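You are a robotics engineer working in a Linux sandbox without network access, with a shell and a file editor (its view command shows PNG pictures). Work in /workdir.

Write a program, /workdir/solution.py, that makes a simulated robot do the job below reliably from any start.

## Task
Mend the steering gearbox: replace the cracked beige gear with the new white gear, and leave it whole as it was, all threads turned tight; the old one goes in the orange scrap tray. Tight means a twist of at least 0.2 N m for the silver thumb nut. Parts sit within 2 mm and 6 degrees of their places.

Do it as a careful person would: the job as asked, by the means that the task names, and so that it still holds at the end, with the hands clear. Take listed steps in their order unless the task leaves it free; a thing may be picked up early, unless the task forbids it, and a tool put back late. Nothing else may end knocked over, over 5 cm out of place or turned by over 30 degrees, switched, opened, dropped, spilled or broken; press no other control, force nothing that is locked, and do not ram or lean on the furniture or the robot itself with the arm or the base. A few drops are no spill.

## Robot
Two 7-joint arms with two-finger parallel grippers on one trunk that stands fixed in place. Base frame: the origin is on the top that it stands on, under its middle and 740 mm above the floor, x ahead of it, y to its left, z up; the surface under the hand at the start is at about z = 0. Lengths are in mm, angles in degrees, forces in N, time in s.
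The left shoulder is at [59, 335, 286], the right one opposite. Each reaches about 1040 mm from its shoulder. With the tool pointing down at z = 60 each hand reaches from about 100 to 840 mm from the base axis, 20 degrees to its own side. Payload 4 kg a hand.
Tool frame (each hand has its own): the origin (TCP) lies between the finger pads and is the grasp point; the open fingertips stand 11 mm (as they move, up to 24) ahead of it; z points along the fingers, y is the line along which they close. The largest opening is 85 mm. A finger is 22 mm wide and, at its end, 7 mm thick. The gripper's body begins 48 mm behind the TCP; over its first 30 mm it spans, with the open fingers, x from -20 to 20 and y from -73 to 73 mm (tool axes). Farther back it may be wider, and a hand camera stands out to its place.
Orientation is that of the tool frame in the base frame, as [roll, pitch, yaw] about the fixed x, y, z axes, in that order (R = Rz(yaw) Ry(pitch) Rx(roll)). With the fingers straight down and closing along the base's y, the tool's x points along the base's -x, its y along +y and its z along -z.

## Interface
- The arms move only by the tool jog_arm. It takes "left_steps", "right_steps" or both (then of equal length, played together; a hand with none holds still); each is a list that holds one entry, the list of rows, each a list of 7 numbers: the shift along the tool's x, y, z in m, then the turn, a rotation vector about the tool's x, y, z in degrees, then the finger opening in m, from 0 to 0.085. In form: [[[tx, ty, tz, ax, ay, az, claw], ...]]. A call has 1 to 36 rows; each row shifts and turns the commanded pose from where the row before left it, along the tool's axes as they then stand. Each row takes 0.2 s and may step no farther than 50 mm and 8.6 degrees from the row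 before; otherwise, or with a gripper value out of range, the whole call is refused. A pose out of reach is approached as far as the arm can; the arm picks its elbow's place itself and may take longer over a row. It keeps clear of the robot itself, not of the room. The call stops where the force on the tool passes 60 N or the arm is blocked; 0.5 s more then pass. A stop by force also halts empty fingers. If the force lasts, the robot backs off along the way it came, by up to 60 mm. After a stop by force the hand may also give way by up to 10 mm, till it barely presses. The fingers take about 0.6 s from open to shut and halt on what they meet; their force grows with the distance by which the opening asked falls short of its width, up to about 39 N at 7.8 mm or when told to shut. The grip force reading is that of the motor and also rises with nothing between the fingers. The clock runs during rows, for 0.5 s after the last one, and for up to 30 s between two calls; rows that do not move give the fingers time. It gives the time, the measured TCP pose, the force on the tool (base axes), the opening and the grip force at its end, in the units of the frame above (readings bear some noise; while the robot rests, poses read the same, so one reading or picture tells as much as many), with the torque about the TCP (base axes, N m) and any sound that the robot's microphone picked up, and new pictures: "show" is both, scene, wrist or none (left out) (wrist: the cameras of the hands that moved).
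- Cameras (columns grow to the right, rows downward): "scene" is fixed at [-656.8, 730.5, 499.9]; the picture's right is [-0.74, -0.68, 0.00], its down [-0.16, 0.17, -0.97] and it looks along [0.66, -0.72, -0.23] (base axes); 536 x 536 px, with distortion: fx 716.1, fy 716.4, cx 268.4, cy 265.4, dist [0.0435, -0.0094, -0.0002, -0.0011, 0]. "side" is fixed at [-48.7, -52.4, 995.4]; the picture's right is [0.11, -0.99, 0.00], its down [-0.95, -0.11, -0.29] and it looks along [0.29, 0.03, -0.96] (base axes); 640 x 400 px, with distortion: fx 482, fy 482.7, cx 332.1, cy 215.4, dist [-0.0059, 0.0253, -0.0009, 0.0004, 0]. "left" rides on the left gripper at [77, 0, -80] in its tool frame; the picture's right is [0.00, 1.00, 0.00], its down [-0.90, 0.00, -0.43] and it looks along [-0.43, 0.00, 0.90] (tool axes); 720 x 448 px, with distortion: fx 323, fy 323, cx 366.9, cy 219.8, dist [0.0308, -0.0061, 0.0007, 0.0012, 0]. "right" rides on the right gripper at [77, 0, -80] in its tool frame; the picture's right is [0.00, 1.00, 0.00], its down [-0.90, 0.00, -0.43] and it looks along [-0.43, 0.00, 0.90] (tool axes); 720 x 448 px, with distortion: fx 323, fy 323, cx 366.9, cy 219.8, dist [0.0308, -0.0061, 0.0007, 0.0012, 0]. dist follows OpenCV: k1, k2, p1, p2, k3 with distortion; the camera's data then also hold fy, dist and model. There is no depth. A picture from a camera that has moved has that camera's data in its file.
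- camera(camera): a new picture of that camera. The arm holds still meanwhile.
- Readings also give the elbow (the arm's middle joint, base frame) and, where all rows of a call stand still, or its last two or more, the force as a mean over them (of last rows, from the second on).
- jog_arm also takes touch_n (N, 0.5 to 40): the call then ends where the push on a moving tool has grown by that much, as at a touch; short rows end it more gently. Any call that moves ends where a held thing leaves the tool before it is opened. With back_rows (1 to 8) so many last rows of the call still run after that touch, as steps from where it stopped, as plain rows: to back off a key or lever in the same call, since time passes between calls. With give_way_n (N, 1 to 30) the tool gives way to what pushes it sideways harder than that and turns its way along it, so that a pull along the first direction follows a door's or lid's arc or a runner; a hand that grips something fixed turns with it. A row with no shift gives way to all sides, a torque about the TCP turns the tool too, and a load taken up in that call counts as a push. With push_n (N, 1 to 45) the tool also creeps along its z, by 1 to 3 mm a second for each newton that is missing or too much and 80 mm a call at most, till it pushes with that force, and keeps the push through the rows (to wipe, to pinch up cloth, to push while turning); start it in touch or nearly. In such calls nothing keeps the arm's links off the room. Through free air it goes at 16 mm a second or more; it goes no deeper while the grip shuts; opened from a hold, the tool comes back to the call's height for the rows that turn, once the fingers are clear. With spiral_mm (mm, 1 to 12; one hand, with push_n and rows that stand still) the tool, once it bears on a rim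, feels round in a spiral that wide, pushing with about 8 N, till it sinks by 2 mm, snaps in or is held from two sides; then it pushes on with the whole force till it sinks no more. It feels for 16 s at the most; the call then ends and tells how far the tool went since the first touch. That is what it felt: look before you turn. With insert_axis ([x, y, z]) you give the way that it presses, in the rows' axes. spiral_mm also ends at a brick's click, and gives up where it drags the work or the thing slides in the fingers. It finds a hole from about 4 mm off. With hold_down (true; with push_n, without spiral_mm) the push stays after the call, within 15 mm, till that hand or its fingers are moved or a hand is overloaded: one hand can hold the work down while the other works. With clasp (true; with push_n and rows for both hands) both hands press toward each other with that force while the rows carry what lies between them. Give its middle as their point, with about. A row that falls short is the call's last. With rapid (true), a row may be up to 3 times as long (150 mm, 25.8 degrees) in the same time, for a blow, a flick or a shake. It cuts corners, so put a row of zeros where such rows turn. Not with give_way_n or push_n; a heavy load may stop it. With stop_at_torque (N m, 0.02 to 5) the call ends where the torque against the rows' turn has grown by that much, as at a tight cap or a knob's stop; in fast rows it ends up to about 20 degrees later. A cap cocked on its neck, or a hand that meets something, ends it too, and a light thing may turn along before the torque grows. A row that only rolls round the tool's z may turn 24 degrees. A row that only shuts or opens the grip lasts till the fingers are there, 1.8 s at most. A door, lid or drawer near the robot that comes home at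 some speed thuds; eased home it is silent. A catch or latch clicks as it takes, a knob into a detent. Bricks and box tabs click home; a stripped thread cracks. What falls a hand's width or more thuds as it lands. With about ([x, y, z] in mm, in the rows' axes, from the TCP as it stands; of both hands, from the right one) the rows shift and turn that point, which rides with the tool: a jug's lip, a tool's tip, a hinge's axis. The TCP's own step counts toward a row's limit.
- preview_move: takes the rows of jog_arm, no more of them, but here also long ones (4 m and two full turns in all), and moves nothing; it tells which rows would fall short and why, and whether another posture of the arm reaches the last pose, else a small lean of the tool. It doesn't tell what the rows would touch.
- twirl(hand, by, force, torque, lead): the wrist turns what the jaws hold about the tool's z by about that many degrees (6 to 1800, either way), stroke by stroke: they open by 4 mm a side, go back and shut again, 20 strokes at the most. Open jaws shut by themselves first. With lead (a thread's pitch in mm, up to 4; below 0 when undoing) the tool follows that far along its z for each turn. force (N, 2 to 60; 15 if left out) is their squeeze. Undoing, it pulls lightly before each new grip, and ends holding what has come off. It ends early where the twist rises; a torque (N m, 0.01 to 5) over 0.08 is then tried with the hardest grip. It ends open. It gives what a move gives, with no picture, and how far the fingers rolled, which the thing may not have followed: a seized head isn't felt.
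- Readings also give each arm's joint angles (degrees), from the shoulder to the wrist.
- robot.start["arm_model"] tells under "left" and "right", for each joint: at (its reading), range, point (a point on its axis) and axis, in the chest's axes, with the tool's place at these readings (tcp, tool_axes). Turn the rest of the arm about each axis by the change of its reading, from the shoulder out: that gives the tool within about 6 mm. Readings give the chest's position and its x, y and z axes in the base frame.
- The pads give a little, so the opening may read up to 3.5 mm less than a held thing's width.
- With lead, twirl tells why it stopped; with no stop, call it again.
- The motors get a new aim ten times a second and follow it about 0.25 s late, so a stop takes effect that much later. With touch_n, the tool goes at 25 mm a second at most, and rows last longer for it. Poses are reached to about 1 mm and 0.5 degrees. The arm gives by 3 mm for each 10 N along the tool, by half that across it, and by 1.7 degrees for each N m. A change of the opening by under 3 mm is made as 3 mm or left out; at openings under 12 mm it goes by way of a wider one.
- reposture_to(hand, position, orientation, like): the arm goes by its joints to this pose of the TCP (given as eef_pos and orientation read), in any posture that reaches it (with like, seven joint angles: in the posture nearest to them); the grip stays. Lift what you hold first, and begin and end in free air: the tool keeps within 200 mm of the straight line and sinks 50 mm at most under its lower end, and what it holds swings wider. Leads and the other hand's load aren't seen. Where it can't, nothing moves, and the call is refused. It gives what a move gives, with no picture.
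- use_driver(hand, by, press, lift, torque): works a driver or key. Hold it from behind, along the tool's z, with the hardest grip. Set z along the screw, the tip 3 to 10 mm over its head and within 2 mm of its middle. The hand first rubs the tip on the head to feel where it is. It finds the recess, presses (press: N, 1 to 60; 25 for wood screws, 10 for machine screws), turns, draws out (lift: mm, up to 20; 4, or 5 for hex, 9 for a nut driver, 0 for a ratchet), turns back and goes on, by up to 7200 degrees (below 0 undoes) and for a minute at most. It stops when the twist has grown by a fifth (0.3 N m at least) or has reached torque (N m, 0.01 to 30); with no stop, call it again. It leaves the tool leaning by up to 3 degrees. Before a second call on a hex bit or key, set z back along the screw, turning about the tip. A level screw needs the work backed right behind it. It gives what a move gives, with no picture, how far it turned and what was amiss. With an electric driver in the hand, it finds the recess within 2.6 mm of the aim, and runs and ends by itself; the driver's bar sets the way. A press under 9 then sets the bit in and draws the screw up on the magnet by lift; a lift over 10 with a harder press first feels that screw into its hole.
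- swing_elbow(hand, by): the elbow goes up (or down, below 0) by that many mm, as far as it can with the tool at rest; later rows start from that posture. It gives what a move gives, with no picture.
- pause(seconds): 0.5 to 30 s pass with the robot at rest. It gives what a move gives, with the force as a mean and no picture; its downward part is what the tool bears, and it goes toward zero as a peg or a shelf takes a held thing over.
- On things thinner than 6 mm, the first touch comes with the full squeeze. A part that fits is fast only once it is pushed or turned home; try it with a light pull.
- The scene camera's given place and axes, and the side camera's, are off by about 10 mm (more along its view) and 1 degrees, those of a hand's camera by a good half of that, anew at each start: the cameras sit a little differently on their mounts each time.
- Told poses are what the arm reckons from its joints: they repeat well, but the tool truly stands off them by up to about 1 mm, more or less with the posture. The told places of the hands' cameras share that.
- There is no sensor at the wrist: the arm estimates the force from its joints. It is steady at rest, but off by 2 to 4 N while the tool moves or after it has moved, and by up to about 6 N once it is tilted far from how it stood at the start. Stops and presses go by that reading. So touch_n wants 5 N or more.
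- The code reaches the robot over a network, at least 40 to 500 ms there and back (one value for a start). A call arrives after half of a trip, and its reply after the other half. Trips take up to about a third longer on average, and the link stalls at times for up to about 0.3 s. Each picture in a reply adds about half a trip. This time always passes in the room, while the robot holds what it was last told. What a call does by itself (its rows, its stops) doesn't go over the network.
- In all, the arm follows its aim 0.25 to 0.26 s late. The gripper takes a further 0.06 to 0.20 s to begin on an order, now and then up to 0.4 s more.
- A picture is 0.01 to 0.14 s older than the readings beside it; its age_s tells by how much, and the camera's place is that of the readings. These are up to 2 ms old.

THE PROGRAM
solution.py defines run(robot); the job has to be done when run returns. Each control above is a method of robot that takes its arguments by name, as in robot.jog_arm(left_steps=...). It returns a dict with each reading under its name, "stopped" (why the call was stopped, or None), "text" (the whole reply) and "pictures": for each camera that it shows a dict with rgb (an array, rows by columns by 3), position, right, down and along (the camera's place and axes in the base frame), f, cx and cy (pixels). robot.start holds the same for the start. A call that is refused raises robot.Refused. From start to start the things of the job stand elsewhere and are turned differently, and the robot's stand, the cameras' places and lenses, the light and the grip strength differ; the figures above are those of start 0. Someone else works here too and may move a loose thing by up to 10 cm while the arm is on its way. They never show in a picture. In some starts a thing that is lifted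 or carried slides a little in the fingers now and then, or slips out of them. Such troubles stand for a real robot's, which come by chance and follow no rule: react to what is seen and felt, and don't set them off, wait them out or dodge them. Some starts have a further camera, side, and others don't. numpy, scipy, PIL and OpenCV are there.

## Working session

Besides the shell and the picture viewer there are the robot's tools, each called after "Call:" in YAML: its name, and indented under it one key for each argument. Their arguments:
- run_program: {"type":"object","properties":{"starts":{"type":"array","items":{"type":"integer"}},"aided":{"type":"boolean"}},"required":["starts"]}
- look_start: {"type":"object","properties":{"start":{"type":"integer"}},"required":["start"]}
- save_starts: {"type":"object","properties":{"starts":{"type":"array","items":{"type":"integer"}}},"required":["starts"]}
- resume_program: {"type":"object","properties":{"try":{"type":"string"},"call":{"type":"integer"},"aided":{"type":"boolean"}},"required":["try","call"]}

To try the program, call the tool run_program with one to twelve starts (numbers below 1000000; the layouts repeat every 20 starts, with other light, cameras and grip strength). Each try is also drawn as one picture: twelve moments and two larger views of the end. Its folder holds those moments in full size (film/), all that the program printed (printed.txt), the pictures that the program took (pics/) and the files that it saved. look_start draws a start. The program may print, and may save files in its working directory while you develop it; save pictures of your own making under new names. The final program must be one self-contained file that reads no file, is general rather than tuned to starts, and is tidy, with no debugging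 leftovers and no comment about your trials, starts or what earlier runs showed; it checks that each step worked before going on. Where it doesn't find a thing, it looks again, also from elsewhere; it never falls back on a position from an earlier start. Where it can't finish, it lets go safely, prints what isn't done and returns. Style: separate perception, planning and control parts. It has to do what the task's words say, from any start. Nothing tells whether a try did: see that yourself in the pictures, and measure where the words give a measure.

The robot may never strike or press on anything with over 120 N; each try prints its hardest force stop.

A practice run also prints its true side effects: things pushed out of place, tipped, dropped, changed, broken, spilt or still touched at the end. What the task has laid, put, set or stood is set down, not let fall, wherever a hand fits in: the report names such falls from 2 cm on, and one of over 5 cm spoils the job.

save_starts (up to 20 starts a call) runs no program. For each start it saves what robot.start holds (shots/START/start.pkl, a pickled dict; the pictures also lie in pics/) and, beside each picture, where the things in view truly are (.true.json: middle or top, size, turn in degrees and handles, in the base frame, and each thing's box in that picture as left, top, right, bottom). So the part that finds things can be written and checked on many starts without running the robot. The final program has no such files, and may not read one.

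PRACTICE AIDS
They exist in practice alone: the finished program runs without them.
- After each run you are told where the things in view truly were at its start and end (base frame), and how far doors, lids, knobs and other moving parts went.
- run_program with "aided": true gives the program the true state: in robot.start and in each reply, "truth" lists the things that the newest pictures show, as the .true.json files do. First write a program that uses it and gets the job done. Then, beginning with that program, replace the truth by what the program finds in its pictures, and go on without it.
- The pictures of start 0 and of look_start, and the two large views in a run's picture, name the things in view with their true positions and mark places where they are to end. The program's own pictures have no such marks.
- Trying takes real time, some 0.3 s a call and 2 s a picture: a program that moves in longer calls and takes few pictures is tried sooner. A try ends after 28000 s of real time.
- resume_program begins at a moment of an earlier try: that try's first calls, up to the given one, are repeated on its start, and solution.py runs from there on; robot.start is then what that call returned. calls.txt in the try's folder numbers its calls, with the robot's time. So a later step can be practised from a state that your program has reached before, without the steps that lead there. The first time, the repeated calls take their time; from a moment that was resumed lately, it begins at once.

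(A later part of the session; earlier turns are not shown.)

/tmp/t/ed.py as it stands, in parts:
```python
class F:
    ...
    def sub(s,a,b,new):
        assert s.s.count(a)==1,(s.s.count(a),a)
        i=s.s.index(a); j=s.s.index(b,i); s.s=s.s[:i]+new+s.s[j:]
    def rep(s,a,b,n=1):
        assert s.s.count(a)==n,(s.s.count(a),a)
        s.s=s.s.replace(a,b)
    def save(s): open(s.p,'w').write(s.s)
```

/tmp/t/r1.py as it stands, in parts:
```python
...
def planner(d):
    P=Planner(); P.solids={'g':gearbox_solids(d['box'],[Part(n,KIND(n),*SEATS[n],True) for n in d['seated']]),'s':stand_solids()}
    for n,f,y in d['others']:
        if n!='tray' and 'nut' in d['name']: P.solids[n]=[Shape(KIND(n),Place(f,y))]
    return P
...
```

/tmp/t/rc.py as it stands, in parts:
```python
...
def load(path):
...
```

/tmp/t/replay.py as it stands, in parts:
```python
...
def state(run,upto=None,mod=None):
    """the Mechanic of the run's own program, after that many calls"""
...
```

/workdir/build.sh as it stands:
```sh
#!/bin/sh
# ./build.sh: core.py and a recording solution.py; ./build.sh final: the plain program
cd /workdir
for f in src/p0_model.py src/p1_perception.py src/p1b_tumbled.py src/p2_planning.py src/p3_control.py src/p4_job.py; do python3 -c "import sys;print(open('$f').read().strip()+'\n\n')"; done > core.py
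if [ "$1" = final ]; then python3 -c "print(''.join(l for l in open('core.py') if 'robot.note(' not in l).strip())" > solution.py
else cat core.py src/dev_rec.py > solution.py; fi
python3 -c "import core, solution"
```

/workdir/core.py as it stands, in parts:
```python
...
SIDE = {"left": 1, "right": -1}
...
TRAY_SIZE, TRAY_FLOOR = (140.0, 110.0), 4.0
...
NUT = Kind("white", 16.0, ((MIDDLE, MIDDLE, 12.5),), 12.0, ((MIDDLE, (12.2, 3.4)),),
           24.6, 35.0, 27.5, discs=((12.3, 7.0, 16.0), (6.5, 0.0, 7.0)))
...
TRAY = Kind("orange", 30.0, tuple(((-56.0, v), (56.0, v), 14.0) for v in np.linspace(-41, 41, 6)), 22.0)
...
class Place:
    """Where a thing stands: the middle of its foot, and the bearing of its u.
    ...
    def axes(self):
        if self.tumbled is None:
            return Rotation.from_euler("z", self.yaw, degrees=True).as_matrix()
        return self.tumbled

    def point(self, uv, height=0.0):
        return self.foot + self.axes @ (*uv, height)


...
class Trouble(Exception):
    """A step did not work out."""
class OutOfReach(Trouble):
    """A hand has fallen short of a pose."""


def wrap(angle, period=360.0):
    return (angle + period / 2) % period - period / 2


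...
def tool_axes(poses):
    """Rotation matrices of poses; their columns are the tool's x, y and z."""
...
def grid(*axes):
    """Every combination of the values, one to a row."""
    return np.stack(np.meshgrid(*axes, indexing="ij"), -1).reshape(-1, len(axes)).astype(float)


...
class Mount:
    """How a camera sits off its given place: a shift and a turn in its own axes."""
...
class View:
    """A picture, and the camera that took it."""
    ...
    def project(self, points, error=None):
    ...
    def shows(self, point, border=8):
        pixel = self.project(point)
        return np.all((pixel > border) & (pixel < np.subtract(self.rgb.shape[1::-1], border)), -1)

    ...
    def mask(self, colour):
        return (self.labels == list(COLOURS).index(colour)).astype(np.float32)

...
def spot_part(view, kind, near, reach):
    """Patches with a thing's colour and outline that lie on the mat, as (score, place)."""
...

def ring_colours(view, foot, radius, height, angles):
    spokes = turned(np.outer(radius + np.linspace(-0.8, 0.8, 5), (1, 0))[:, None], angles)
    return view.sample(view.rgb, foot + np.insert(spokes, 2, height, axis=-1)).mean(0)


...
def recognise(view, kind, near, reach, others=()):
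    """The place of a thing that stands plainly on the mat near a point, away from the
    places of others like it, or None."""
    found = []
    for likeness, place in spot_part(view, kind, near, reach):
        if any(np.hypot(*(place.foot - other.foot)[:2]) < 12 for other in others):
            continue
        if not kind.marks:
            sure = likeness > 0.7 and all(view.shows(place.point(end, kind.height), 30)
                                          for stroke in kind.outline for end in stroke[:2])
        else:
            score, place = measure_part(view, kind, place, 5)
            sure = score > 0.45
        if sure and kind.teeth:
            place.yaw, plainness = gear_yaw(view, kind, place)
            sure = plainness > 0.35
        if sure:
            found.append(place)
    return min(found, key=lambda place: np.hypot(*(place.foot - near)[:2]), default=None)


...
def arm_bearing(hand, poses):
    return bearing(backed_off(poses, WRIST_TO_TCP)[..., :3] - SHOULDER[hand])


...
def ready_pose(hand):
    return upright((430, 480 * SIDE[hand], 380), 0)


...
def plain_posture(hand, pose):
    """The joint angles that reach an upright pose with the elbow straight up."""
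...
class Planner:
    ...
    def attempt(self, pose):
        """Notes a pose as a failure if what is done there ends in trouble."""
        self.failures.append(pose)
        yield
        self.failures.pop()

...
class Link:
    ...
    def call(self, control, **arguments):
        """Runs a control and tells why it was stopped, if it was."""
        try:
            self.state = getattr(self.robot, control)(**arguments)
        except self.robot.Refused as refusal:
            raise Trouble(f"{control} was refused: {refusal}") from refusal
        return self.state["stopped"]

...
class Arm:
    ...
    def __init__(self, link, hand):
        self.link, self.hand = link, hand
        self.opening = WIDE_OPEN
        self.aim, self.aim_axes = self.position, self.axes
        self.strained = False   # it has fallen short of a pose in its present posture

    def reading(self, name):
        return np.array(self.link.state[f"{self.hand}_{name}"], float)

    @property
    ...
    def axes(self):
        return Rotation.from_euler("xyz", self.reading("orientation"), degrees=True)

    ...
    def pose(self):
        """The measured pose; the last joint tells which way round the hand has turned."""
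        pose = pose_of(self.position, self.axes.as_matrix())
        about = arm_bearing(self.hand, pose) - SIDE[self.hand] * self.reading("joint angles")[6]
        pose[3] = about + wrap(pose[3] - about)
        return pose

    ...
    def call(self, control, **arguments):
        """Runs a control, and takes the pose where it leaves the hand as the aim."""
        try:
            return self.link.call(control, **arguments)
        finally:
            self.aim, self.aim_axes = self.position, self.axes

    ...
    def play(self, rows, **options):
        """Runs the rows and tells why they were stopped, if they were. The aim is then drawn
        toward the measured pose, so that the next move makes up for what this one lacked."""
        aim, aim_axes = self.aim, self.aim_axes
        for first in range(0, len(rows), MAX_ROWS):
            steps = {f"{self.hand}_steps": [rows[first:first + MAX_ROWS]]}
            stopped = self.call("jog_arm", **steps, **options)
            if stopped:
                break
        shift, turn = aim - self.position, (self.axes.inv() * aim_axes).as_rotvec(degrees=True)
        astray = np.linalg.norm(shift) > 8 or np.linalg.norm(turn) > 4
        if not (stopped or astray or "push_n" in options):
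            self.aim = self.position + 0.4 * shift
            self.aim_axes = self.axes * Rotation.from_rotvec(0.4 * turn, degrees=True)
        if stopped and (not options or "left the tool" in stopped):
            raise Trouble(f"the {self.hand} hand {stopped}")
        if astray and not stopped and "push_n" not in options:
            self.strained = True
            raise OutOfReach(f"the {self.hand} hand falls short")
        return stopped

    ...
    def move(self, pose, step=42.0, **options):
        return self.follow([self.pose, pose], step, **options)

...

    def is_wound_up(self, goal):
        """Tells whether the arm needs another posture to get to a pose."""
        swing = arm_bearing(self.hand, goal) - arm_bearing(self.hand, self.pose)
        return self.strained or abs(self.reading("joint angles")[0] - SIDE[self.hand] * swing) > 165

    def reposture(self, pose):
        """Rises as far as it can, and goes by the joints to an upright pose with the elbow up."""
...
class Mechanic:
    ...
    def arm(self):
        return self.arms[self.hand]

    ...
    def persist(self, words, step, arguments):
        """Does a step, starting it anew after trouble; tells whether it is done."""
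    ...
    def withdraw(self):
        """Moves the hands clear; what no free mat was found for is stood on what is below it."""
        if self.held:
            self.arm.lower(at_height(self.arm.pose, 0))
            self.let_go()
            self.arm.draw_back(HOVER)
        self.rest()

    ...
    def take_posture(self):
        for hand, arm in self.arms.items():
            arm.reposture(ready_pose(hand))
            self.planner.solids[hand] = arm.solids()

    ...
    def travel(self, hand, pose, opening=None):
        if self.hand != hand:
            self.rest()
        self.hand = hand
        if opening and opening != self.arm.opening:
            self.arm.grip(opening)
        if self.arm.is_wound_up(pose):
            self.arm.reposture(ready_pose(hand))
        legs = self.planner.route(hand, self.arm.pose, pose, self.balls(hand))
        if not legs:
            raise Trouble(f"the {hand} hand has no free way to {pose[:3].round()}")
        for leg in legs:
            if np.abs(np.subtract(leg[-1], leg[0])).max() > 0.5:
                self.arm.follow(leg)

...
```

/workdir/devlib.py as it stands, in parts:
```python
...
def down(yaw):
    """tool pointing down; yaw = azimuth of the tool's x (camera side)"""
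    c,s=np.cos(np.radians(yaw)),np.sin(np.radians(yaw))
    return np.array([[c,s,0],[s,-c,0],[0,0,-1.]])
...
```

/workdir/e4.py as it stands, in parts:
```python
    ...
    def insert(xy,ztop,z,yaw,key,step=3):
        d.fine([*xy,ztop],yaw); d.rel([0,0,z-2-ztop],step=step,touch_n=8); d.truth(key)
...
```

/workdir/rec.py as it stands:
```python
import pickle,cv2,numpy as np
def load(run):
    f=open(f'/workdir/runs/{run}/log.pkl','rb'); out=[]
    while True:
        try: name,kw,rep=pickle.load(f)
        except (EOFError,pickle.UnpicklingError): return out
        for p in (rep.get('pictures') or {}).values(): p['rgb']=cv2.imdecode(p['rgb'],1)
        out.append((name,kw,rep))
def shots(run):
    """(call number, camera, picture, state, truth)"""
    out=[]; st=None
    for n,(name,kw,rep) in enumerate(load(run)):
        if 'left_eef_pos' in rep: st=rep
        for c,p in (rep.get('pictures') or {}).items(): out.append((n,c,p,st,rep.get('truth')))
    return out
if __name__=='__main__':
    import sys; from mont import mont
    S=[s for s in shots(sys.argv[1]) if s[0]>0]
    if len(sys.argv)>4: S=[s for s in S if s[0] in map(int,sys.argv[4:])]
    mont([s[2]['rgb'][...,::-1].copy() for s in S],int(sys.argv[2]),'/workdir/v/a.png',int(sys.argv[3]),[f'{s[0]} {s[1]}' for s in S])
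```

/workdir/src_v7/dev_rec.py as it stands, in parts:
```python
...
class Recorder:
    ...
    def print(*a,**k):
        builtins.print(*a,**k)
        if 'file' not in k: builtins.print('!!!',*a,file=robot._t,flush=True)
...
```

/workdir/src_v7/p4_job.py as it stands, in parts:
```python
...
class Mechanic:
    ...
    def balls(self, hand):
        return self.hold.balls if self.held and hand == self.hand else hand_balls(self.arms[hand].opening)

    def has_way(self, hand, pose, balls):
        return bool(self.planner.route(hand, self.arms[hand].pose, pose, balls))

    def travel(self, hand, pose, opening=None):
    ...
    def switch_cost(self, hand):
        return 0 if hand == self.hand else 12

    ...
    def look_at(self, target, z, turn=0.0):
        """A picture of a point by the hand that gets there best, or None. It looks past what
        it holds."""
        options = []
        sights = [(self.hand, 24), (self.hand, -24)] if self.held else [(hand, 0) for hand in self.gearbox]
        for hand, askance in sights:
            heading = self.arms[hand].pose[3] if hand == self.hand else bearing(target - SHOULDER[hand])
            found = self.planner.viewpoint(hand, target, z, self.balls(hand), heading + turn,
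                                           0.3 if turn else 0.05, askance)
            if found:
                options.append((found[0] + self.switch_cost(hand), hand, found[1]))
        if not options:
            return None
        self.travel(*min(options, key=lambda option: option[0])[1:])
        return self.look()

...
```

```bash
cd /workdir; grep -h reposture_to runs/0{19,20,21,22}_*/trace.txt | grep -v "]} *$" | wc -l; cat /tmp/t/ed.py | head -20
python3 - <<'E'
import sys; sys.path.insert(0,'/tmp/t')
from ed import F
f=F('p0_model.py')
f.rep('''    """A hand has fallen short of a pose."""
''','''    """A hand has fallen short of a pose."""


class Declined(Trouble):
    """The robot has refused a call, and nothing has moved."""
''')
f.save()
f=F('p3_control.py')
f.rep('raise Trouble(f"{control} was refused: {refusal}") from refusal','raise Declined(f"{control} was refused: {refusal}") from refusal')
f.rep("self.strained = False   # it has fallen short of a pose in its present posture","self.awkward = True     # its posture is not to be trusted, until it has taken the plain one")
f.rep("            self.strained = True\n            raise OutOfReach","            self.awkward = True\n            raise OutOfReach")
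f.rep('''    def is_wound_up(self, goal):
        """Tells whether the arm needs another posture to get to a pose."""
        swing = arm_bearing(self.hand, goal) - arm_bearing(self.hand, self.pose)
        return self.strained or abs(self.reading("joint angles")[0] - SIDE[self.hand] * swing) > 165
''','''    def unwind(self, goal):
        """Takes the plain posture if the arm needs it to get to a pose. That may be refused while
        the hand is full; the next moves then do without it, so that the load can be set down."""
        swing = arm_bearing(self.hand, goal) - arm_bearing(self.hand, self.pose)
        if self.awkward:
            with suppress(Declined):
                self.reposture(ready_pose(self.hand))
        elif abs(self.reading("joint angles")[0] - SIDE[self.hand] * swing) > 165:
            self.awkward = True
            self.reposture(ready_pose(self.hand))
''')
f.rep('''        self.strained = False
        orientation = Rotation.from_matrix(tool_axes(pose)).as_euler("xyz", degrees=True)
        self.call("reposture_to", hand=self.hand, position=pose[:3].tolist(),
                  orientation=orientation.tolist(), like=list(map(float, plain_posture(self.hand, pose))))
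''','''        orientation = Rotation.from_matrix(tool_axes(pose)).as_euler("xyz", degrees=True).tolist()
        stopped = self.call("reposture_to", hand=self.hand, position=pose[:3].tolist(),
                            orientation=orientation, like=list(map(float, plain_posture(self.hand, pose))))
        if stopped:
            raise Trouble(f"the {self.hand} hand {stopped}")
        self.awkward = False
''')
f.save()
f=F('p4_job.py')
f.rep('''            arm.reposture(ready_pose(hand))
            self.planner''','''            arm.unwind(ready_pose(hand))
            arm.move(ready_pose(hand))
            self.planner''')
f.rep('''        if self.arm.is_wound_up(pose):
            self.arm.reposture(ready_pose(hand))
''','''        with self.planner.attempt(self.arm.pose):
            self.arm.unwind(pose)
''')
f.save()
E
sed -i 's/a.reposture=lambda p,a=a:(out.append(.REPOST.),a.move(p))/a.awkward=False; a.reposture=lambda p,a=a:(out.append("REPOST"),a.move(p),setattr(a,"awkward",False))/' /tmp/t/plan.py
./build.sh; grep -n "strained\|is_wound" core.py; python3 /tmp/t/plan.py 9 15 | cut -c1-250
```

```text
0
class F:
    def __init__(s,p): s.p='/workdir/src/'+p; s.s=open(s.p).read()
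    def sub(s,a,b,new):
        assert s.s.count(a)==1,(s.s.count(a),a)
        i=s.s.index(a); j=s.s.index(b,i); s.s=s.s[:i]+new+s.s[j:]
    def rep(s,a,b,n=1):
        assert s.s.count(a)==n,(s.s.count(a),a)
        s.s=s.s.replace(a,b)
    def save(s): open(s.p,'w').write(s.s)
9 new:r(l17s0) >[119,178]L17 fir:r >[200,220] sec:r >[400,-280] thi:r >[420,-360] bri:r >[394,-444] red:r >[340,-520] blu:r >[480,-300] cra:l >[200,-290] new:r blu:r red:r bri:r thi:r sec:r fir:r t=832 20s
15 fir:r >[160,180] sec:r >[260,180] thi:r >[400,-340] bri:r >[434,-424] red:r >[340,-500] blu:r >[440,-540] cra:l >[200,-290] new:r blu:r red:r bri:r thi:r sec:r fir:r t=811 8s
```

Call:
run_program:
  starts: [129,135]

```text
start 129: the program ran to its end; ended at 1276 s after 601 calls; force stops 0; side effects: none; picture: runs/029_start129/film.png
truly, at the start (base frame, mm): new white gear middle [93.0, 14.0, 10.0], turned 3.0 degrees; blue middle gear middle [200.0, -17.0, 76.0], turned -90.0 degrees; red output gear middle [200.0, -54.0, 93.0], turned -90.0 degrees; silver bridge plate middle [200.0, -15.0, 96.0], turned -90.0 degrees; silver thumb nut middle [168.0, 62.0, 108.0], turned -90.0 degrees; silver thumb nut middle [232.0, 62.0, 108.0], turned -90.0 degrees; silver thumb nut middle [200.0, -94.0, 108.0], turned -90.0 degrees; cracked beige gear middle [200.0, 21.0, 66.0], turned -90.0 degrees; scrap top [200.0, -290.0, 4.0], turned -90.0 degrees; gearbox leaflet middle [458.0, 87.0, 133.0], turned -72.0 degrees; orange scrap tray middle [200.0, -290.0, 15.0], turned -90.0 degrees; motor pinion middle [200.0, 58.0, 61.0], turned to 0.0 degrees (shut 0.0, open 360.0); blue filament spool middle [540.0, -530.0, 28.0], turned 180.0 degrees
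truly, at the end (base frame, mm): new white gear middle [200.0, 20.0, 66.0], turned -7.0 degrees; blue middle gear middle [200.0, -17.0, 76.0], turned -126.0 degrees; red output gear middle [200.0, -54.0, 93.0], turned -6.0 degrees; silver bridge plate middle [200.0, -15.0, 96.0], turned -90.0 degrees; silver thumb nut middle [168.0, 62.0, 108.0], turned 61.0 degrees; silver thumb nut middle [232.0, 62.0, 108.0], turned 104.0 degrees; silver thumb nut middle [200.0, -94.0, 108.0], turned 82.0 degrees; cracked beige gear middle [216.0, -291.0, 14.0], turned -52.0 degrees; scrap top [200.0, -290.0, 4.0], turned -90.0 degrees
truly, parts that move: motor pinion turns from 0 (shut) to 360 (open) degrees: 0 at the start, 0 to 0 on the way, 0 at the end
Trying to fit the blue gear: the right hand stopped in row 6 (right hand): the held thing left the tool; the commanded pose is now the measured one
The gearbox is mended.

start 135: the program ran to its end; ended at 1201 s after 590 calls; force stops 0; side effects: none; picture: runs/029_start135/film.png
truly, at the start (base frame, mm): new white gear middle [229.0, 273.0, 10.0], turned -126.0 degrees; blue middle gear middle [200.0, -17.0, 76.0], turned -90.0 degrees; red output gear middle [200.0, -54.0, 93.0], turned -90.0 degrees; silver bridge plate middle [200.0, -15.0, 96.0], turned -90.0 degrees; silver thumb nut middle [168.0, 62.0, 108.0], turned -90.0 degrees; silver thumb nut middle [232.0, 62.0, 108.0], turned -90.0 degrees; silver thumb nut middle [200.0, -94.0, 108.0], turned -90.0 degrees; cracked beige gear middle [200.0, 21.0, 66.0], turned -90.0 degrees; scrap top [200.0, -290.0, 4.0], turned -90.0 degrees; gearbox leaflet middle [484.0, 3.0, 133.0], turned -88.0 degrees; motor pinion middle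 [200.0, 58.0, 61.0], turned to 0.0 degrees (shut 0.0, open 360.0); orange scrap tray middle [200.0, -290.0, 15.0], turned -90.0 degrees
truly, at the end (base frame, mm): new white gear middle [200.0, 21.0, 66.0], turned -7.0 degrees; blue middle gear middle [200.0, -16.0, 76.0], turned -99.0 degrees; red output gear middle [200.0, -54.0, 93.0], turned -72.0 degrees; silver bridge plate middle [200.0, -15.0, 96.0], turned -90.0 degrees; silver thumb nut middle [168.0, 62.0, 108.0], turned 116.0 degrees; silver thumb nut middle [232.0, 62.0, 108.0], turned 122.0 degrees; silver thumb nut middle [200.0, -94.0, 108.0], turned 123.0 degrees; cracked beige gear middle [199.0, -292.0, 14.0], turned -36.0 degrees; scrap top [200.0, -290.0, 4.0], turned -90.0 degrees
truly, parts that move: motor pinion turns from 0 (shut) to 360 (open) degrees: 0 at the start, 0 to 0 on the way, 0 at the end
The gearbox is mended.
```

```bash
cd /workdir; cat /tmp/t/replay.py; grep -c reposture runs/029_*/trace.txt; grep -n "park\|pick " runs/029_start129/trace.txt | cut -c1-100 | head -14; grep -n -B1 "pick blue" runs/029_start129/trace.txt | cut -c1-60
```

```text
"""replays a recorded run through the present program as long as its calls agree"""
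import sys; sys.path.insert(0,'/workdir')
import rec, numpy as np
class Done(Exception): pass
class Refused(Exception): pass
class Replay:
    Refused=Refused
    def __init__(s,run,upto=None):
        s.L=rec.load(run); s.start=s.L[0][2]; s.n=0; s.upto=upto or len(s.L)-1
    def note(s,*a): pass
    def __getattr__(s,name):
        def f(**kw):
            if s.n>=s.upto: raise Done
            s.n+=1; nm,k,rep=s.L[s.n]
            assert nm==name,(s.n,nm,name)
            return rep
        return f
def state(run,upto=None,mod=None):
    """the Mechanic of the run's own program, after that many calls"""
    import importlib.util
    spec=importlib.util.spec_from_file_location('sol',f'/workdir/runs/{run}/solution.py'); M=importlib.util.module_from_spec(spec); sys.modules['sol']=M; spec.loader.exec_module(M)
    r=Replay(run,upto); got=[]; init=M.Mechanic.__init__
    def cap(self,rb): got.append(self); init(self,rb)
    M.Mechanic.__init__=cap; r._truth=[]; r._n=0
    import os; os.makedirs('/tmp/t/junk',exist_ok=True); cwd=os.getcwd(); os.chdir('/tmp/t/junk')
    try: M._run(r)
    except Done: pass
    finally: os.chdir(cwd)
    return M,got[0],r
runs/029_start129/trace.txt:2
runs/029_start135/trace.txt:2
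61:    pick new gear [ 94.4  13.8  35.7 174.5  17.    0. ] 0.0 70 [-0.1 -0.2  0.   0.2  0.   0. ]
71:    park new gear [119.5 178.1  36.2  75.   17.    0. ]
125:    park first nut [220.  180.   27.5  75.    0.    0. ]
180:    park second nut [220.  260.   27.5  75.    0.    0. ]
232:    park third nut [ 400.  -280.    27.5    0.     0.     0. ]
248:    park bridge [ 394.3 -376.2   25.    15.     0.     0. ]
269:    park red gear [ 460.  -240.1   40.9  105.     0.     0. ]
291:    park blue gear [ 320.3 -540.2   33.9  -30.     0.     0. ]
327:    pick new gear [120.4 180.6  33.5  -7.2   0.    0. ] 0.0 20 [ 0.5 -0.4  0.  -0.1  0.   0. ]
357:    pick blue gear [ 318.5 -538.8   33.5  -30.     0.     0. ] 0.0 5 [-0.1  0.1  0.  -0.   0.   
385:    pick blue gear [ 319.1 -538.7   33.5   25.2    0.     0. ] 0.0 4 [ 0.4 -0.   0.   3.1  0.   
410:    pick red gear [ 459.5 -240.5   41.    34.4    0.     0. ] 0.0 3 [-0.3  0.1  0.   0.   0.   0
434:    pick bridge [ 394.4 -376.4   24.8   15.     0.     0. ] 0.0 4 [ 0.1  0.2  0.  -0.2  0.   0. 
457:    pick third nut [ 398.  -279.7   27.5   50.     0.     0. ] 0.0 3 [0.1 0.  0.  0.  0.  0. ]
356-#337 camera {'camera': 'right'} 
357:    pick blue gear [ 318.5 -538.8   33.5  -30.     0.   
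--
384-#362 camera {'camera': 'right'} 
385:    pick blue gear [ 319.1 -538.7   33.5   25.2    0.   
```

```bash
cd /workdir; sed -n 358,368p runs/029_start129/trace.txt | cut -c1-130; python3 - <<'E'
import sys,pickle; sys.path.insert(0,'/tmp/t')
from replay import *
for upto in (345,):
    M,m,r=state('029_start129',upto)
    print(m.held and m.held.name, m.hand, [(t.name,t.seated,t.place and t.place.foot.round()) for t in m.things])
    m.link.robot=None; m.link.state=None
    pickle.dump(m,open('/workdir/state129.pkl','wb'))
E
cat > /tmp/t/x2.py <<'E'
def _run(robot):
    class U(_pickle.Unpickler):
        def find_class(s,mod,name): return globals()[name] if mod=='sol' else super().find_class(mod,name)
    m=U(open('/workdir/state129.pkl','rb')).load(); m.link.robot=robot; m.link.state=robot.start
    for a in m.arms.values(): a.aim,a.aim_axes=a.position,a.axes; a.awkward=False
    for t in m.things:
        if t.kind==NUT: t.kind=NUT
    steps=[s for s in m.steps()]; i=[s[0] for s in steps].index('fit the blue gear')
    for st in steps[i:i+2]: print(st[0],m.persist(*st))
    m.withdraw()
E
cat core.py src/dev_rec.py /tmp/t/x2.py > solution.py; ls -la state129.pkl
```

```text
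#338 731 r n2  p[319.5,-538.7,47.5] o[-0.1,-0.3,-30.1] F[-0.1,-1.1,0.3] Tz0.06 w38.4 q[-6,37,45,129,-50,34,60]  
#339 732 r n1  p[319.6,-538.7,47.7] o[0.0,-0.3,-30.1] F[0.0,-1.4,0.3] Tz0.05 w38.4 q[-6,37,45,129,-50,34,60]  
#340 732 r n1  p[318.3,-539.1,47.8] o[0.0,0.2,-29.6] F[-0.7,-0.4,0.4] Tz0.13 w38.4 q[-7,37,46,128,-49,34,60]  
#341 734 r n4 {'touch_n': 7.0} p[318.3,-538.7,33.8] o[-0.1,-0.2,-30.1] F[-0.2,0.2,0.6] Tz0.31 w38.4 q[-8,39,43,129,-54,32,63]  
#342 734 r n1  p[318.1,-538.4,33.7] o[-0.1,-0.2,-30.1] F[0.3,0.1,-0.2] Tz0.22 w38.4 q[-8,39,43,129,-54,32,63]  
#343 736 r n1  p[318.2,-538.3,33.8] o[0.0,0.3,-30.1] F[1.2,0.5,-0.3] Tz0.03 w25.5 q[-8,39,44,129,-53,33,62]  
#344 738 r n7  p[318.4,-538.2,73.7] o[0.0,0.3,-30.1] F[0.6,1.3,-2.0] Tz0.05 w25.5 q[-2,34,51,127,-44,39,55]  
#345 739 r n1  p[317.7,-539.2,107.7] o[-0.1,-0.2,-30.1] F[1.6,-1.8,-1.3] Tz-0.04 w25.5 q[2,29,56,126,-37,43,49]  
#346 740 r n34  p[318.0,-539.3,107.2] o[0.0,-0.1,7.4] F[0.7,-0.3,-0.6] Tz0.06 w0.0 q[-5,26,46,125,-30,40,79] stopped in row 6 (rig
!!! Trying to fit the blue gear: the right hand stopped in row 6 (right hand): the held thing left the tool; the commanded pose is
#347 742 r n1  p[317.9,-539.4,107.3] o[0.0,-0.1,7.3] F[0.8,-0.9,-0.9] Tz-0.01 w20.1 q[-5,26,46,125,-30,40,79]  
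blue gear right [('first nut', False, array([219., 180.,   0.])), ('second nut', False, array([219., 258.,   0.])), ('third nut', False, array([ 398., -280.,    0.])), ('bridge', False, array([ 380., -380.,    0.])), ('red gear', False, array([ 459., -241.,    0.])), ('blue gear', False, None), ('cracked gear', False, array([ 216., -291.,    0.])), ('new gear', True, None), ('tray', False, array([ 217., -291.,    0.]))]
-rw-r--r-- 1 agent agent 137340774 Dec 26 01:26 state129.pkl
```

Call:
resume_program:
  try: "runs/023_start129"
  call: 379

```text
start 129: the program ran to its end; ended at 854 s after 55 calls; force stops 0; side effects: none; picture: runs/030_start129/film.png
truly, at the start (base frame, mm): new white gear middle [93.0, 14.0, 10.0], turned 3.0 degrees; blue middle gear middle [200.0, -17.0, 76.0], turned -90.0 degrees; red output gear middle [200.0, -54.0, 93.0], turned -90.0 degrees; silver bridge plate middle [200.0, -15.0, 96.0], turned -90.0 degrees; silver thumb nut middle [168.0, 62.0, 108.0], turned -90.0 degrees; silver thumb nut middle [232.0, 62.0, 108.0], turned -90.0 degrees; silver thumb nut middle [200.0, -94.0, 108.0], turned -90.0 degrees; cracked beige gear middle [200.0, 21.0, 66.0], turned -90.0 degrees; scrap top [200.0, -290.0, 4.0], turned -90.0 degrees; gearbox leaflet middle [458.0, 87.0, 133.0], turned -72.0 degrees; orange scrap tray middle [200.0, -290.0, 15.0], turned -90.0 degrees; motor pinion middle [200.0, 58.0, 61.0], turned to 0.0 degrees (shut 0.0, open 360.0); blue filament spool middle [540.0, -530.0, 28.0], turned 180.0 degrees
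truly, at the end (base frame, mm): new white gear middle [200.0, 21.0, 66.0], turned -36.0 degrees; blue middle gear middle [200.0, -16.0, 76.0], turned -110.0 degrees; red output gear middle [200.0, -54.0, 93.0], turned -15.0 degrees; silver bridge plate middle [381.0, -380.0, 4.0], turned -165.0 degrees; silver thumb nut middle [221.0, 179.0, 8.0], turned 38.0 degrees; silver thumb nut middle [220.0, 260.0, 8.0], turned 40.0 degrees; silver thumb nut middle [400.0, -280.0, 8.0], turned -32.0 degrees; cracked beige gear middle [202.0, -293.0, 14.0], turned -38.0 degrees; scrap top [200.0, -290.0, 4.0], turned -90.0 degrees
truly, parts that move: motor pinion turns from 0 (shut) to 360 (open) degrees: 0 at the start, 0 to 0 on the way, 0 at the end
Trying to fit the blue gear: reposture_to was refused: it found no way there; nothing moved
fit the blue gear True
fit the red gear True
```

```bash
cd /workdir; rm state129.pkl; sed 's/F\[.*\] Tz[-0-9.]* //; s/.position.*//' runs/030_start129/trace.txt | cut -c1-120 | sed -n '1,22p' | grep -v "touch_n"; cat > /tmp/t/tray.py <<'E'
import sys,pickle,glob,re; sys.path.insert(0,'/tmp/t')
from replay import *
import cv2
run=sys.argv[1]
L=[l for l in open(f'/workdir/runs/{run}/trace.txt')]
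M,m,r=state(run,int(sys.argv[2]))
print(m.tray.place)
E
grep -n camera runs/029_start129/trace.txt | awk '{printf "%s ", $1}' | sed 's/[0-9]*:#//g'
```

```text
#0 start {} 
#1 767 r n7  p[319.9,-540.2,380.1] o[-0.1,0.0,-29.9] w25.5 q[65,-6,99,92,6,87,4]  
!!! Trying to fit the blue gear: reposture_to was refused: it found no way there; nothing moved
    park blue gear [ 300.3 -559.7   33.8 -135.     0.     0. ]
#2 768 r n1  p[320.0,-540.2,379.8] o[-0.1,0.0,-29.9] w25.5 q[65,-6,99,92,6,87,4]  
#3 772 r n16  p[301.5,-559.1,109.7] o[0.4,0.1,-135.2] w25.5 q[105,-25,144,125,24,36,-113]  
#4 774 r n4  p[300.8,-559.5,46.6] o[0.0,0.3,-135.2] w25.5 q[113,-33,154,128,34,25,-121]  
#6 776 r n1  p[300.4,-559.3,33.6] o[0.0,0.3,-135.2] w38.4 q[115,-35,156,129,36,23,-123]  
#7 778 r n4  p[300.2,-559.7,109.2] o[0.1,0.2,-135.2] w38.4 q[104,-25,143,125,25,37,-114]  
#8 camera {'camera': 'right'} 
#9 780 r n7  p[301.4,-559.3,379.9] o[0.1,0.0,-135.1] w38.4 q[83,-2,128,92,2,87,-90]  
#10 reposture_to {'hand': 'right', 
#11 792 r n20  p[298.6,-559.3,107.8] o[-0.3,-0.3,-118.9] w38.4 q[-26,22,23,125,-14,36,-60]  
#12 camera {'camera': 'right'} 
    pick blue gear [ 300.8 -559.2   33.5 -118.8    0.     0. ] 0.0 4 [ 0.1 -0.1  0.   0.1  0.   0. ]
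#13 793 r n2  p[300.0,-558.6,47.7] o[0.0,0.1,-118.6] w38.4 q[-32,31,16,128,-21,24,-53]  
#14 794 r n1  p[300.7,-559.6,47.9] o[0.1,0.1,-118.6] w38.4 q[-32,31,16,128,-21,24,-53]  
#16 796 r n1  p[300.7,-559.2,33.5] o[0.0,-0.3,-119.0] w38.4 q[-32,33,15,128,-23,21,-52]  
#17 797 r n1  p[300.9,-559.5,33.6] o[0.1,-0.2,-119.0] w25.5 q[-33,33,15,128,-23,21,-52]  
#18 799 r n7  p[301.1,-560.2,74.0] o[0.1,-0.2,-119.0] w25.5 q[-28,27,20,127,-19,29,-56]  
8 10 12 14 16 18 26 28 30 32 34 39 41 43 45 47 50 52 54 56 59 74 126 179 229 244 247 263 266 283 289 299 306 311 324 333 337 350 353 355 357 359 362 375 380 383 395 400 403 413 419 422 432 481 484 492 541 544 553 599 
```

```bash
cd /workdir; sed -n '/^#299 /,/^#312 /p' runs/029_start129/trace.txt | sed 's/F\[.*//' | cut -c1-90 | grep -B1 camera; cat > /tmp/t/tray.py <<'E'
import sys; sys.path.insert(0,'/tmp/t')
from replay import *
import cv2
run=sys.argv[1]
M,m,r=state(run,int(sys.argv[2]))
print(m.tray.place)
pic=[rep for nm,k,rep in r.L[:r.n+1] if nm=='camera'][-1]['pictures']; (h,p),=pic.items()
v=M.View(p,m.cameras[h].mount,np.median(m.cameras[h].offsets,axis=0))
import pickle; pickle.dump((p,m.cameras[h].mount.error,np.median(m.cameras[h].offsets,axis=0)),open('/tmp/t/trayview.pkl','wb'))
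im=p['rgb'].copy(); mk=(v.mask('orange')*255).astype(np.uint8); mk=np.dstack([mk,(v.mask('mat')*120).astype(np.uint8),0*mk]).copy()
for pl,col in ((m.tray.place,(255,255,0)),(M.Place(np.array([200.,-290,0]),90),(0,255,255))):
  for z in (30,):
    q=v.project(np.array([pl.point((70*a,55*b),z) for a,b in ((1,1),(1,-1),(-1,-1),(-1,1))])).astype(np.int32)
    for i in (im,mk): cv2.polylines(i,[q],True,col,1)
cv2.imwrite('/tmp/t/tray.png',np.hstack([im,mk])[...,::-1])
print([(round(s,2),pl.foot.round(),pl.yaw) for s,pl in M.spot_part(v,M.TRAY,m.tray.place.foot,130)])
E
python3 /tmp/t/tray.py 029_start129 307
```

```text
#299 camera {'camera': 'left'} 
--
#305 669 l n4  p[218.2,-290.8,189.2] o[-0.1,-0.2,-25.1] 
#306 camera {'camera': 'left'} 
--
#310 694 r n10  p[119.1,181.4,109.3] o[-0.1,-0.1,-7.1] 
#311 camera {'camera': 'right'} 
Place(foot=array([ 217.03999844, -290.70889428,    0.        ]), yaw=np.float64(92.0), tumbled=None)
[(np.float32(0.67), array([ 200., -288.,    0.]), np.float64(92.0))]
```

View /tmp/t/tray.png

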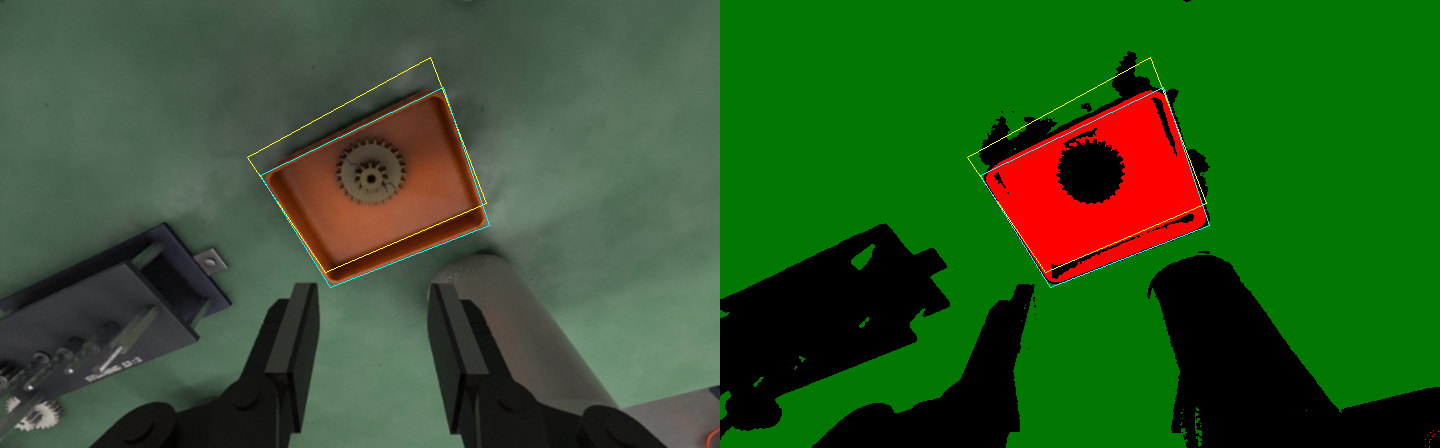

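```bash
cd /workdir; sed -n '/^#289 /,/^#300 /p' runs/029_start129/trace.txt | sed 's/F\[.*//' | cut -c1-90 | tail -4; python3 /tmp/t/tray.py 029_start129 299
```

```text
#297 656 l n1  p[200.9,20.6,164.3] o[-0.1,0.0,-83.3] 
#298 659 l n10  p[349.1,-177.0,299.7] o[0.1,0.1,-43.3] 
#299 camera {'camera': 'left'} 
#300 662 l n8  p[218.3,-291.1,113.1] o[0.1,0.0,-44.7] 
Place(foot=array([ 217.03999844, -290.70889428,    0.        ]), yaw=np.float64(92.0), tumbled=None)
[(np.float32(0.78), array([ 217., -291.,    0.]), np.float64(92.0))]
```

View /tmp/t/tray.png

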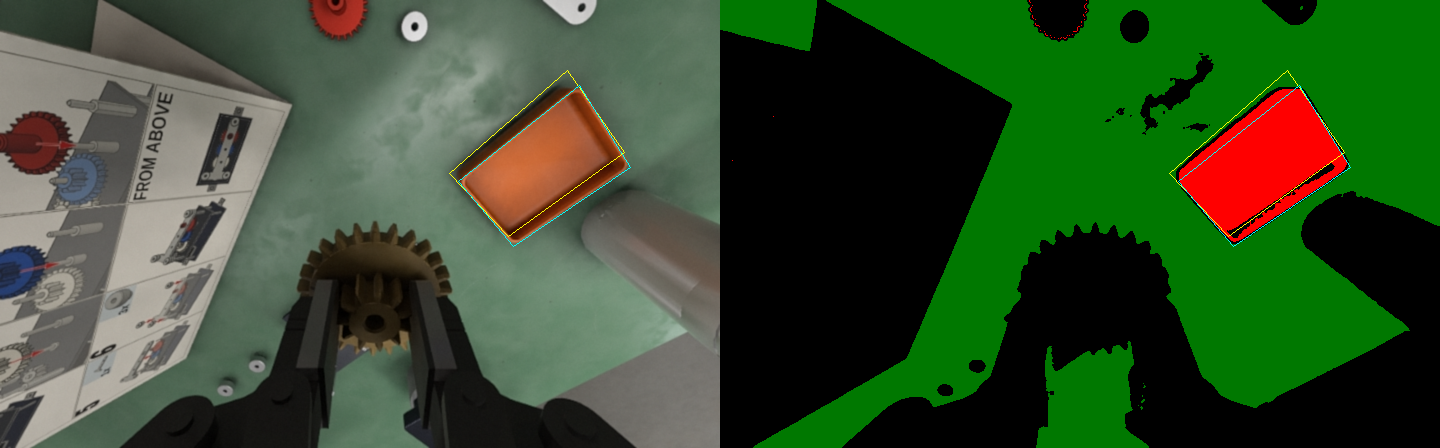

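```bash
cd /workdir; python3 - <<'E'
import sys; sys.path.insert(0,'/tmp/t')
from ed import F
f=F('p1_perception.py')
f.rep('''def ring_colours(''','''def measure_tray(view, guess):
    """The tray's exact place near a guess: where it covers the most of its colour and the least
    of the mat, with its walls as the camera sees them."""
    corners = grid((-0.5, 0.5), (-0.5, 0.5), (0, 1)) * (*TRAY_SIZE, TRAY.height)
    worth = view.mask(TRAY.colour) - view.mask("mat")

    def moved(change):
        return Place(guess.foot + (*change[:2], 0), guess.yaw + change[2])

    def misfit(change):
        place = moved(change)
        hull = cv2.convexHull(np.rint(16 * view.project(place.foot + corners @ place.axes.T)).astype(np.int32))
        return -(worth * cv2.fillConvexPoly(np.zeros_like(worth), hull, 1, shift=4)).sum()

    simplex = np.vstack([np.zeros(3), 8 * np.eye(3)])
    return moved(optimize.fmin(misfit, simplex[0], xtol=0.3, ftol=5, disp=False, initial_simplex=simplex))


def ring_colours(''')
f.rep('''        if not kind.marks:
            sure =''','''        if kind is TRAY:
            place = measure_tray(view, place)
            sure =''')
f.save()
E
./build.sh; awk 'length>110' core.py | grep -v "note("
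cat > /tmp/t/tray2.py <<'E'
import sys; sys.path.insert(0,'/tmp/t')
from replay import *
import core as C, time
def one(a):
    run,true,yaw=a
    M,m,r=state(run,62); out=[]
    for nm,k,rep in r.L[:450]:
        if nm!='camera': continue
        (h,p),=rep['pictures'].items()
        if h not in m.gearbox: continue
        mt=C.Mount(); mt.error=m.cameras[h].mount.error
        v=C.View(p,mt,np.median(m.cameras[h].offsets,axis=0)); t=np.array([*true,0.])
        if not v.shows(t,30): continue
        s=C.spot_part(v,C.TRAY,t,60)
        if s and s[0][0]>0.7:
            pl=C.recognise(v,C.TRAY,t,60)
            if pl: out.append(f"{np.hypot(*(s[0][1].foot-t)[:2]):.0f}>{np.hypot(*(pl.foot-t)[:2]):.1f}/{C.wrap(pl.yaw-yaw,180):.0f}")
    return run+' '+' '.join(out)
if __name__=='__main__':
    from multiprocessing import Pool
    for o in Pool(2).imap(one,[('029_start129',(200,-290),90),('022_start132',(200,-290),90),('022_start131',(116,-136),-31),('022_start142',(287,7),157),('022_start124',(300,-590),90),('022_start125',(300,10),90),('022_start128',(150,-140),90),('022_start126',(150,-190),90)]): print(o,flush=True)
E
time python3 /tmp/t/tray2.py
```

```text
        hull = cv2.convexHull(np.rint(16 * view.project(place.foot + corners @ place.axes.T)).astype(np.int32))
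029_start129 15>4.9/70 15>2.2/-0 13>2.5/1 2>0.8/0 18>0.3/-0
022_start132 15>5.0/-0 8>2.3/-1 15>3.5/-0 20>20.3/89 2>1.2/-0 15>1.9/-0
022_start131 4>2.5/-1 2>3.4/-1 2>0.4/-1 2>0.9/-1
022_start142 0>1.1/0 2>0.8/-0 2>1.5/-0 6>2.3/0 8>1.9/-0 8>1.9/-1 2>0.7/-1 19>21.8/-90 8>2.0/-0 2>0.9/-0 2>1.0/-0
022_start124 2>0.4/-0 2>0.1/-0 2>0.7/-0 2>0.2/-0
022_start125 2>2.3/1 2>3.0/-0 2>3.2/0 4>2.8/1 12>2.2/-0 20>1.9/-0 10>1.4/-0 24>15.9/-86 0>1.8/-0 2>1.1/-0 0>1.6/0
022_start128 15>4.7/-1 15>6.2/-0 13>5.8/1 13>10.8/82 2>1.9/-0 2>0.7/-0 2>0.3/-0
022_start126 15>4.9/1 2>1.5/1 5>3.0/0 4>1.3/0
real	2m46.962s
user	5m20.549s
sys	0m7.625s
```

```bash
cd /workdir; python3 - <<'E'
import sys; sys.path.insert(0,'/tmp/t')
from ed import F
f=F('p1_perception.py')
f.sub('def measure_tray(','def ring_colours(','''def measure_tray(view, guess):
    """The tray's exact place near a guess, which may be a quarter turn off: where it covers the
    most of its colour and the least of the mat, with its walls as the camera sees them."""
    corners = grid((-0.5, 0.5), (-0.5, 0.5), (0, 1)) * (*TRAY_SIZE, TRAY.height)
    worth = view.mask(TRAY.colour) - view.mask("mat")

    def moved(change):
        return Place(guess.foot + (*change[:2], 0), guess.yaw + change[2])

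    def misfit(change):
        place = moved(change)
        pixels = np.rint(16 * view.project(place.foot + corners @ place.axes.T)).astype(np.int32)
        return -(worth * cv2.fillConvexPoly(np.zeros_like(worth), cv2.convexHull(pixels), 1, shift=4)).sum()

    simplex = np.vstack([np.zeros(3), 8 * np.eye(3)])
    fits = [optimize.fmin(misfit, start, xtol=0.3, ftol=5, disp=False, initial_simplex=simplex + start)
            for start in ((0, 0, 0), (0, 0, 90))]
    return moved(min(fits, key=misfit))


''')
f.save()
E
./build.sh; awk 'length>110' core.py | grep -v "note("; time python3 /tmp/t/tray2.py
```

```text
029_start129 15>2.9/1 15>2.2/-0 13>2.5/1 2>0.8/0 18>0.3/-0
022_start132 15>5.0/-0 8>2.3/-1 15>3.5/-0 20>5.9/-1 2>1.2/-0 15>1.9/-0
022_start131 4>2.5/-1 2>3.4/-1 2>0.4/-1 2>0.9/-1
022_start142 0>1.1/0 2>0.9/-1 2>1.5/-0 6>2.3/0 8>1.9/-0 8>1.9/-1 2>0.7/-1 19>5.0/-1 8>2.0/-0 2>0.9/-0 2>1.0/-0
022_start124 2>0.4/-0 2>0.1/-0 2>0.7/-0 2>0.2/-0
022_start125 2>2.3/1 2>3.0/-0 2>3.2/0 4>2.8/1 12>2.2/-0 20>1.9/-0 10>1.4/-0 24>2.6/0 0>1.8/-0 2>1.1/-0 0>1.6/0
022_start128 15>4.7/-1 15>6.2/-0 13>5.8/1 13>3.8/-0 2>1.9/-0 2>0.7/-0 2>0.4/0
022_start126 15>4.9/1 2>1.5/1 5>3.0/0 4>1.3/0
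real	3m38.479s
user	6m44.316s
sys	0m10.016s
```

```bash
cd /workdir; python3 - <<'E'
import sys; sys.path.insert(0,'/tmp/t')
from ed import F
f=F('p4_job.py')
f.rep('''            if found:
                options.append((found[0] + self.switch_cost(hand)''','''            if found and self.has_way(hand, found[1], self.balls(hand)):
                options.append((found[0] + self.switch_cost(hand)''')
f.rep('''            if found:
                self.travel(hand, found[1])''','''            if found and self.has_way(hand, found[1], self.balls(hand)):
                self.travel(hand, found[1])''')
f.save()
E
./build.sh final; awk 'length>110' solution.py | wc -l; python3 /tmp/t/plan.py 0 1 2 3 4 5 6 7 8 9 10 11 12 13 14 15 16 17 18 19 > /tmp/t/plan1.out; wc -l /tmp/t/plan1.out; grep -c "FAIL\|Traceback" /tmp/t/plan1.out; diff /tmp/t/final_v7.py solution.py | grep -c "^[<>]"; rm -rf src_v8; cp -r src src_v8; cp solution.py /tmp/t/final_v8.py; md5sum solution.py
```

```text
0
20 /tmp/t/plan1.out
0
66
eb0ce24a25478b8e2884e1981a1f1de5  solution.py
```

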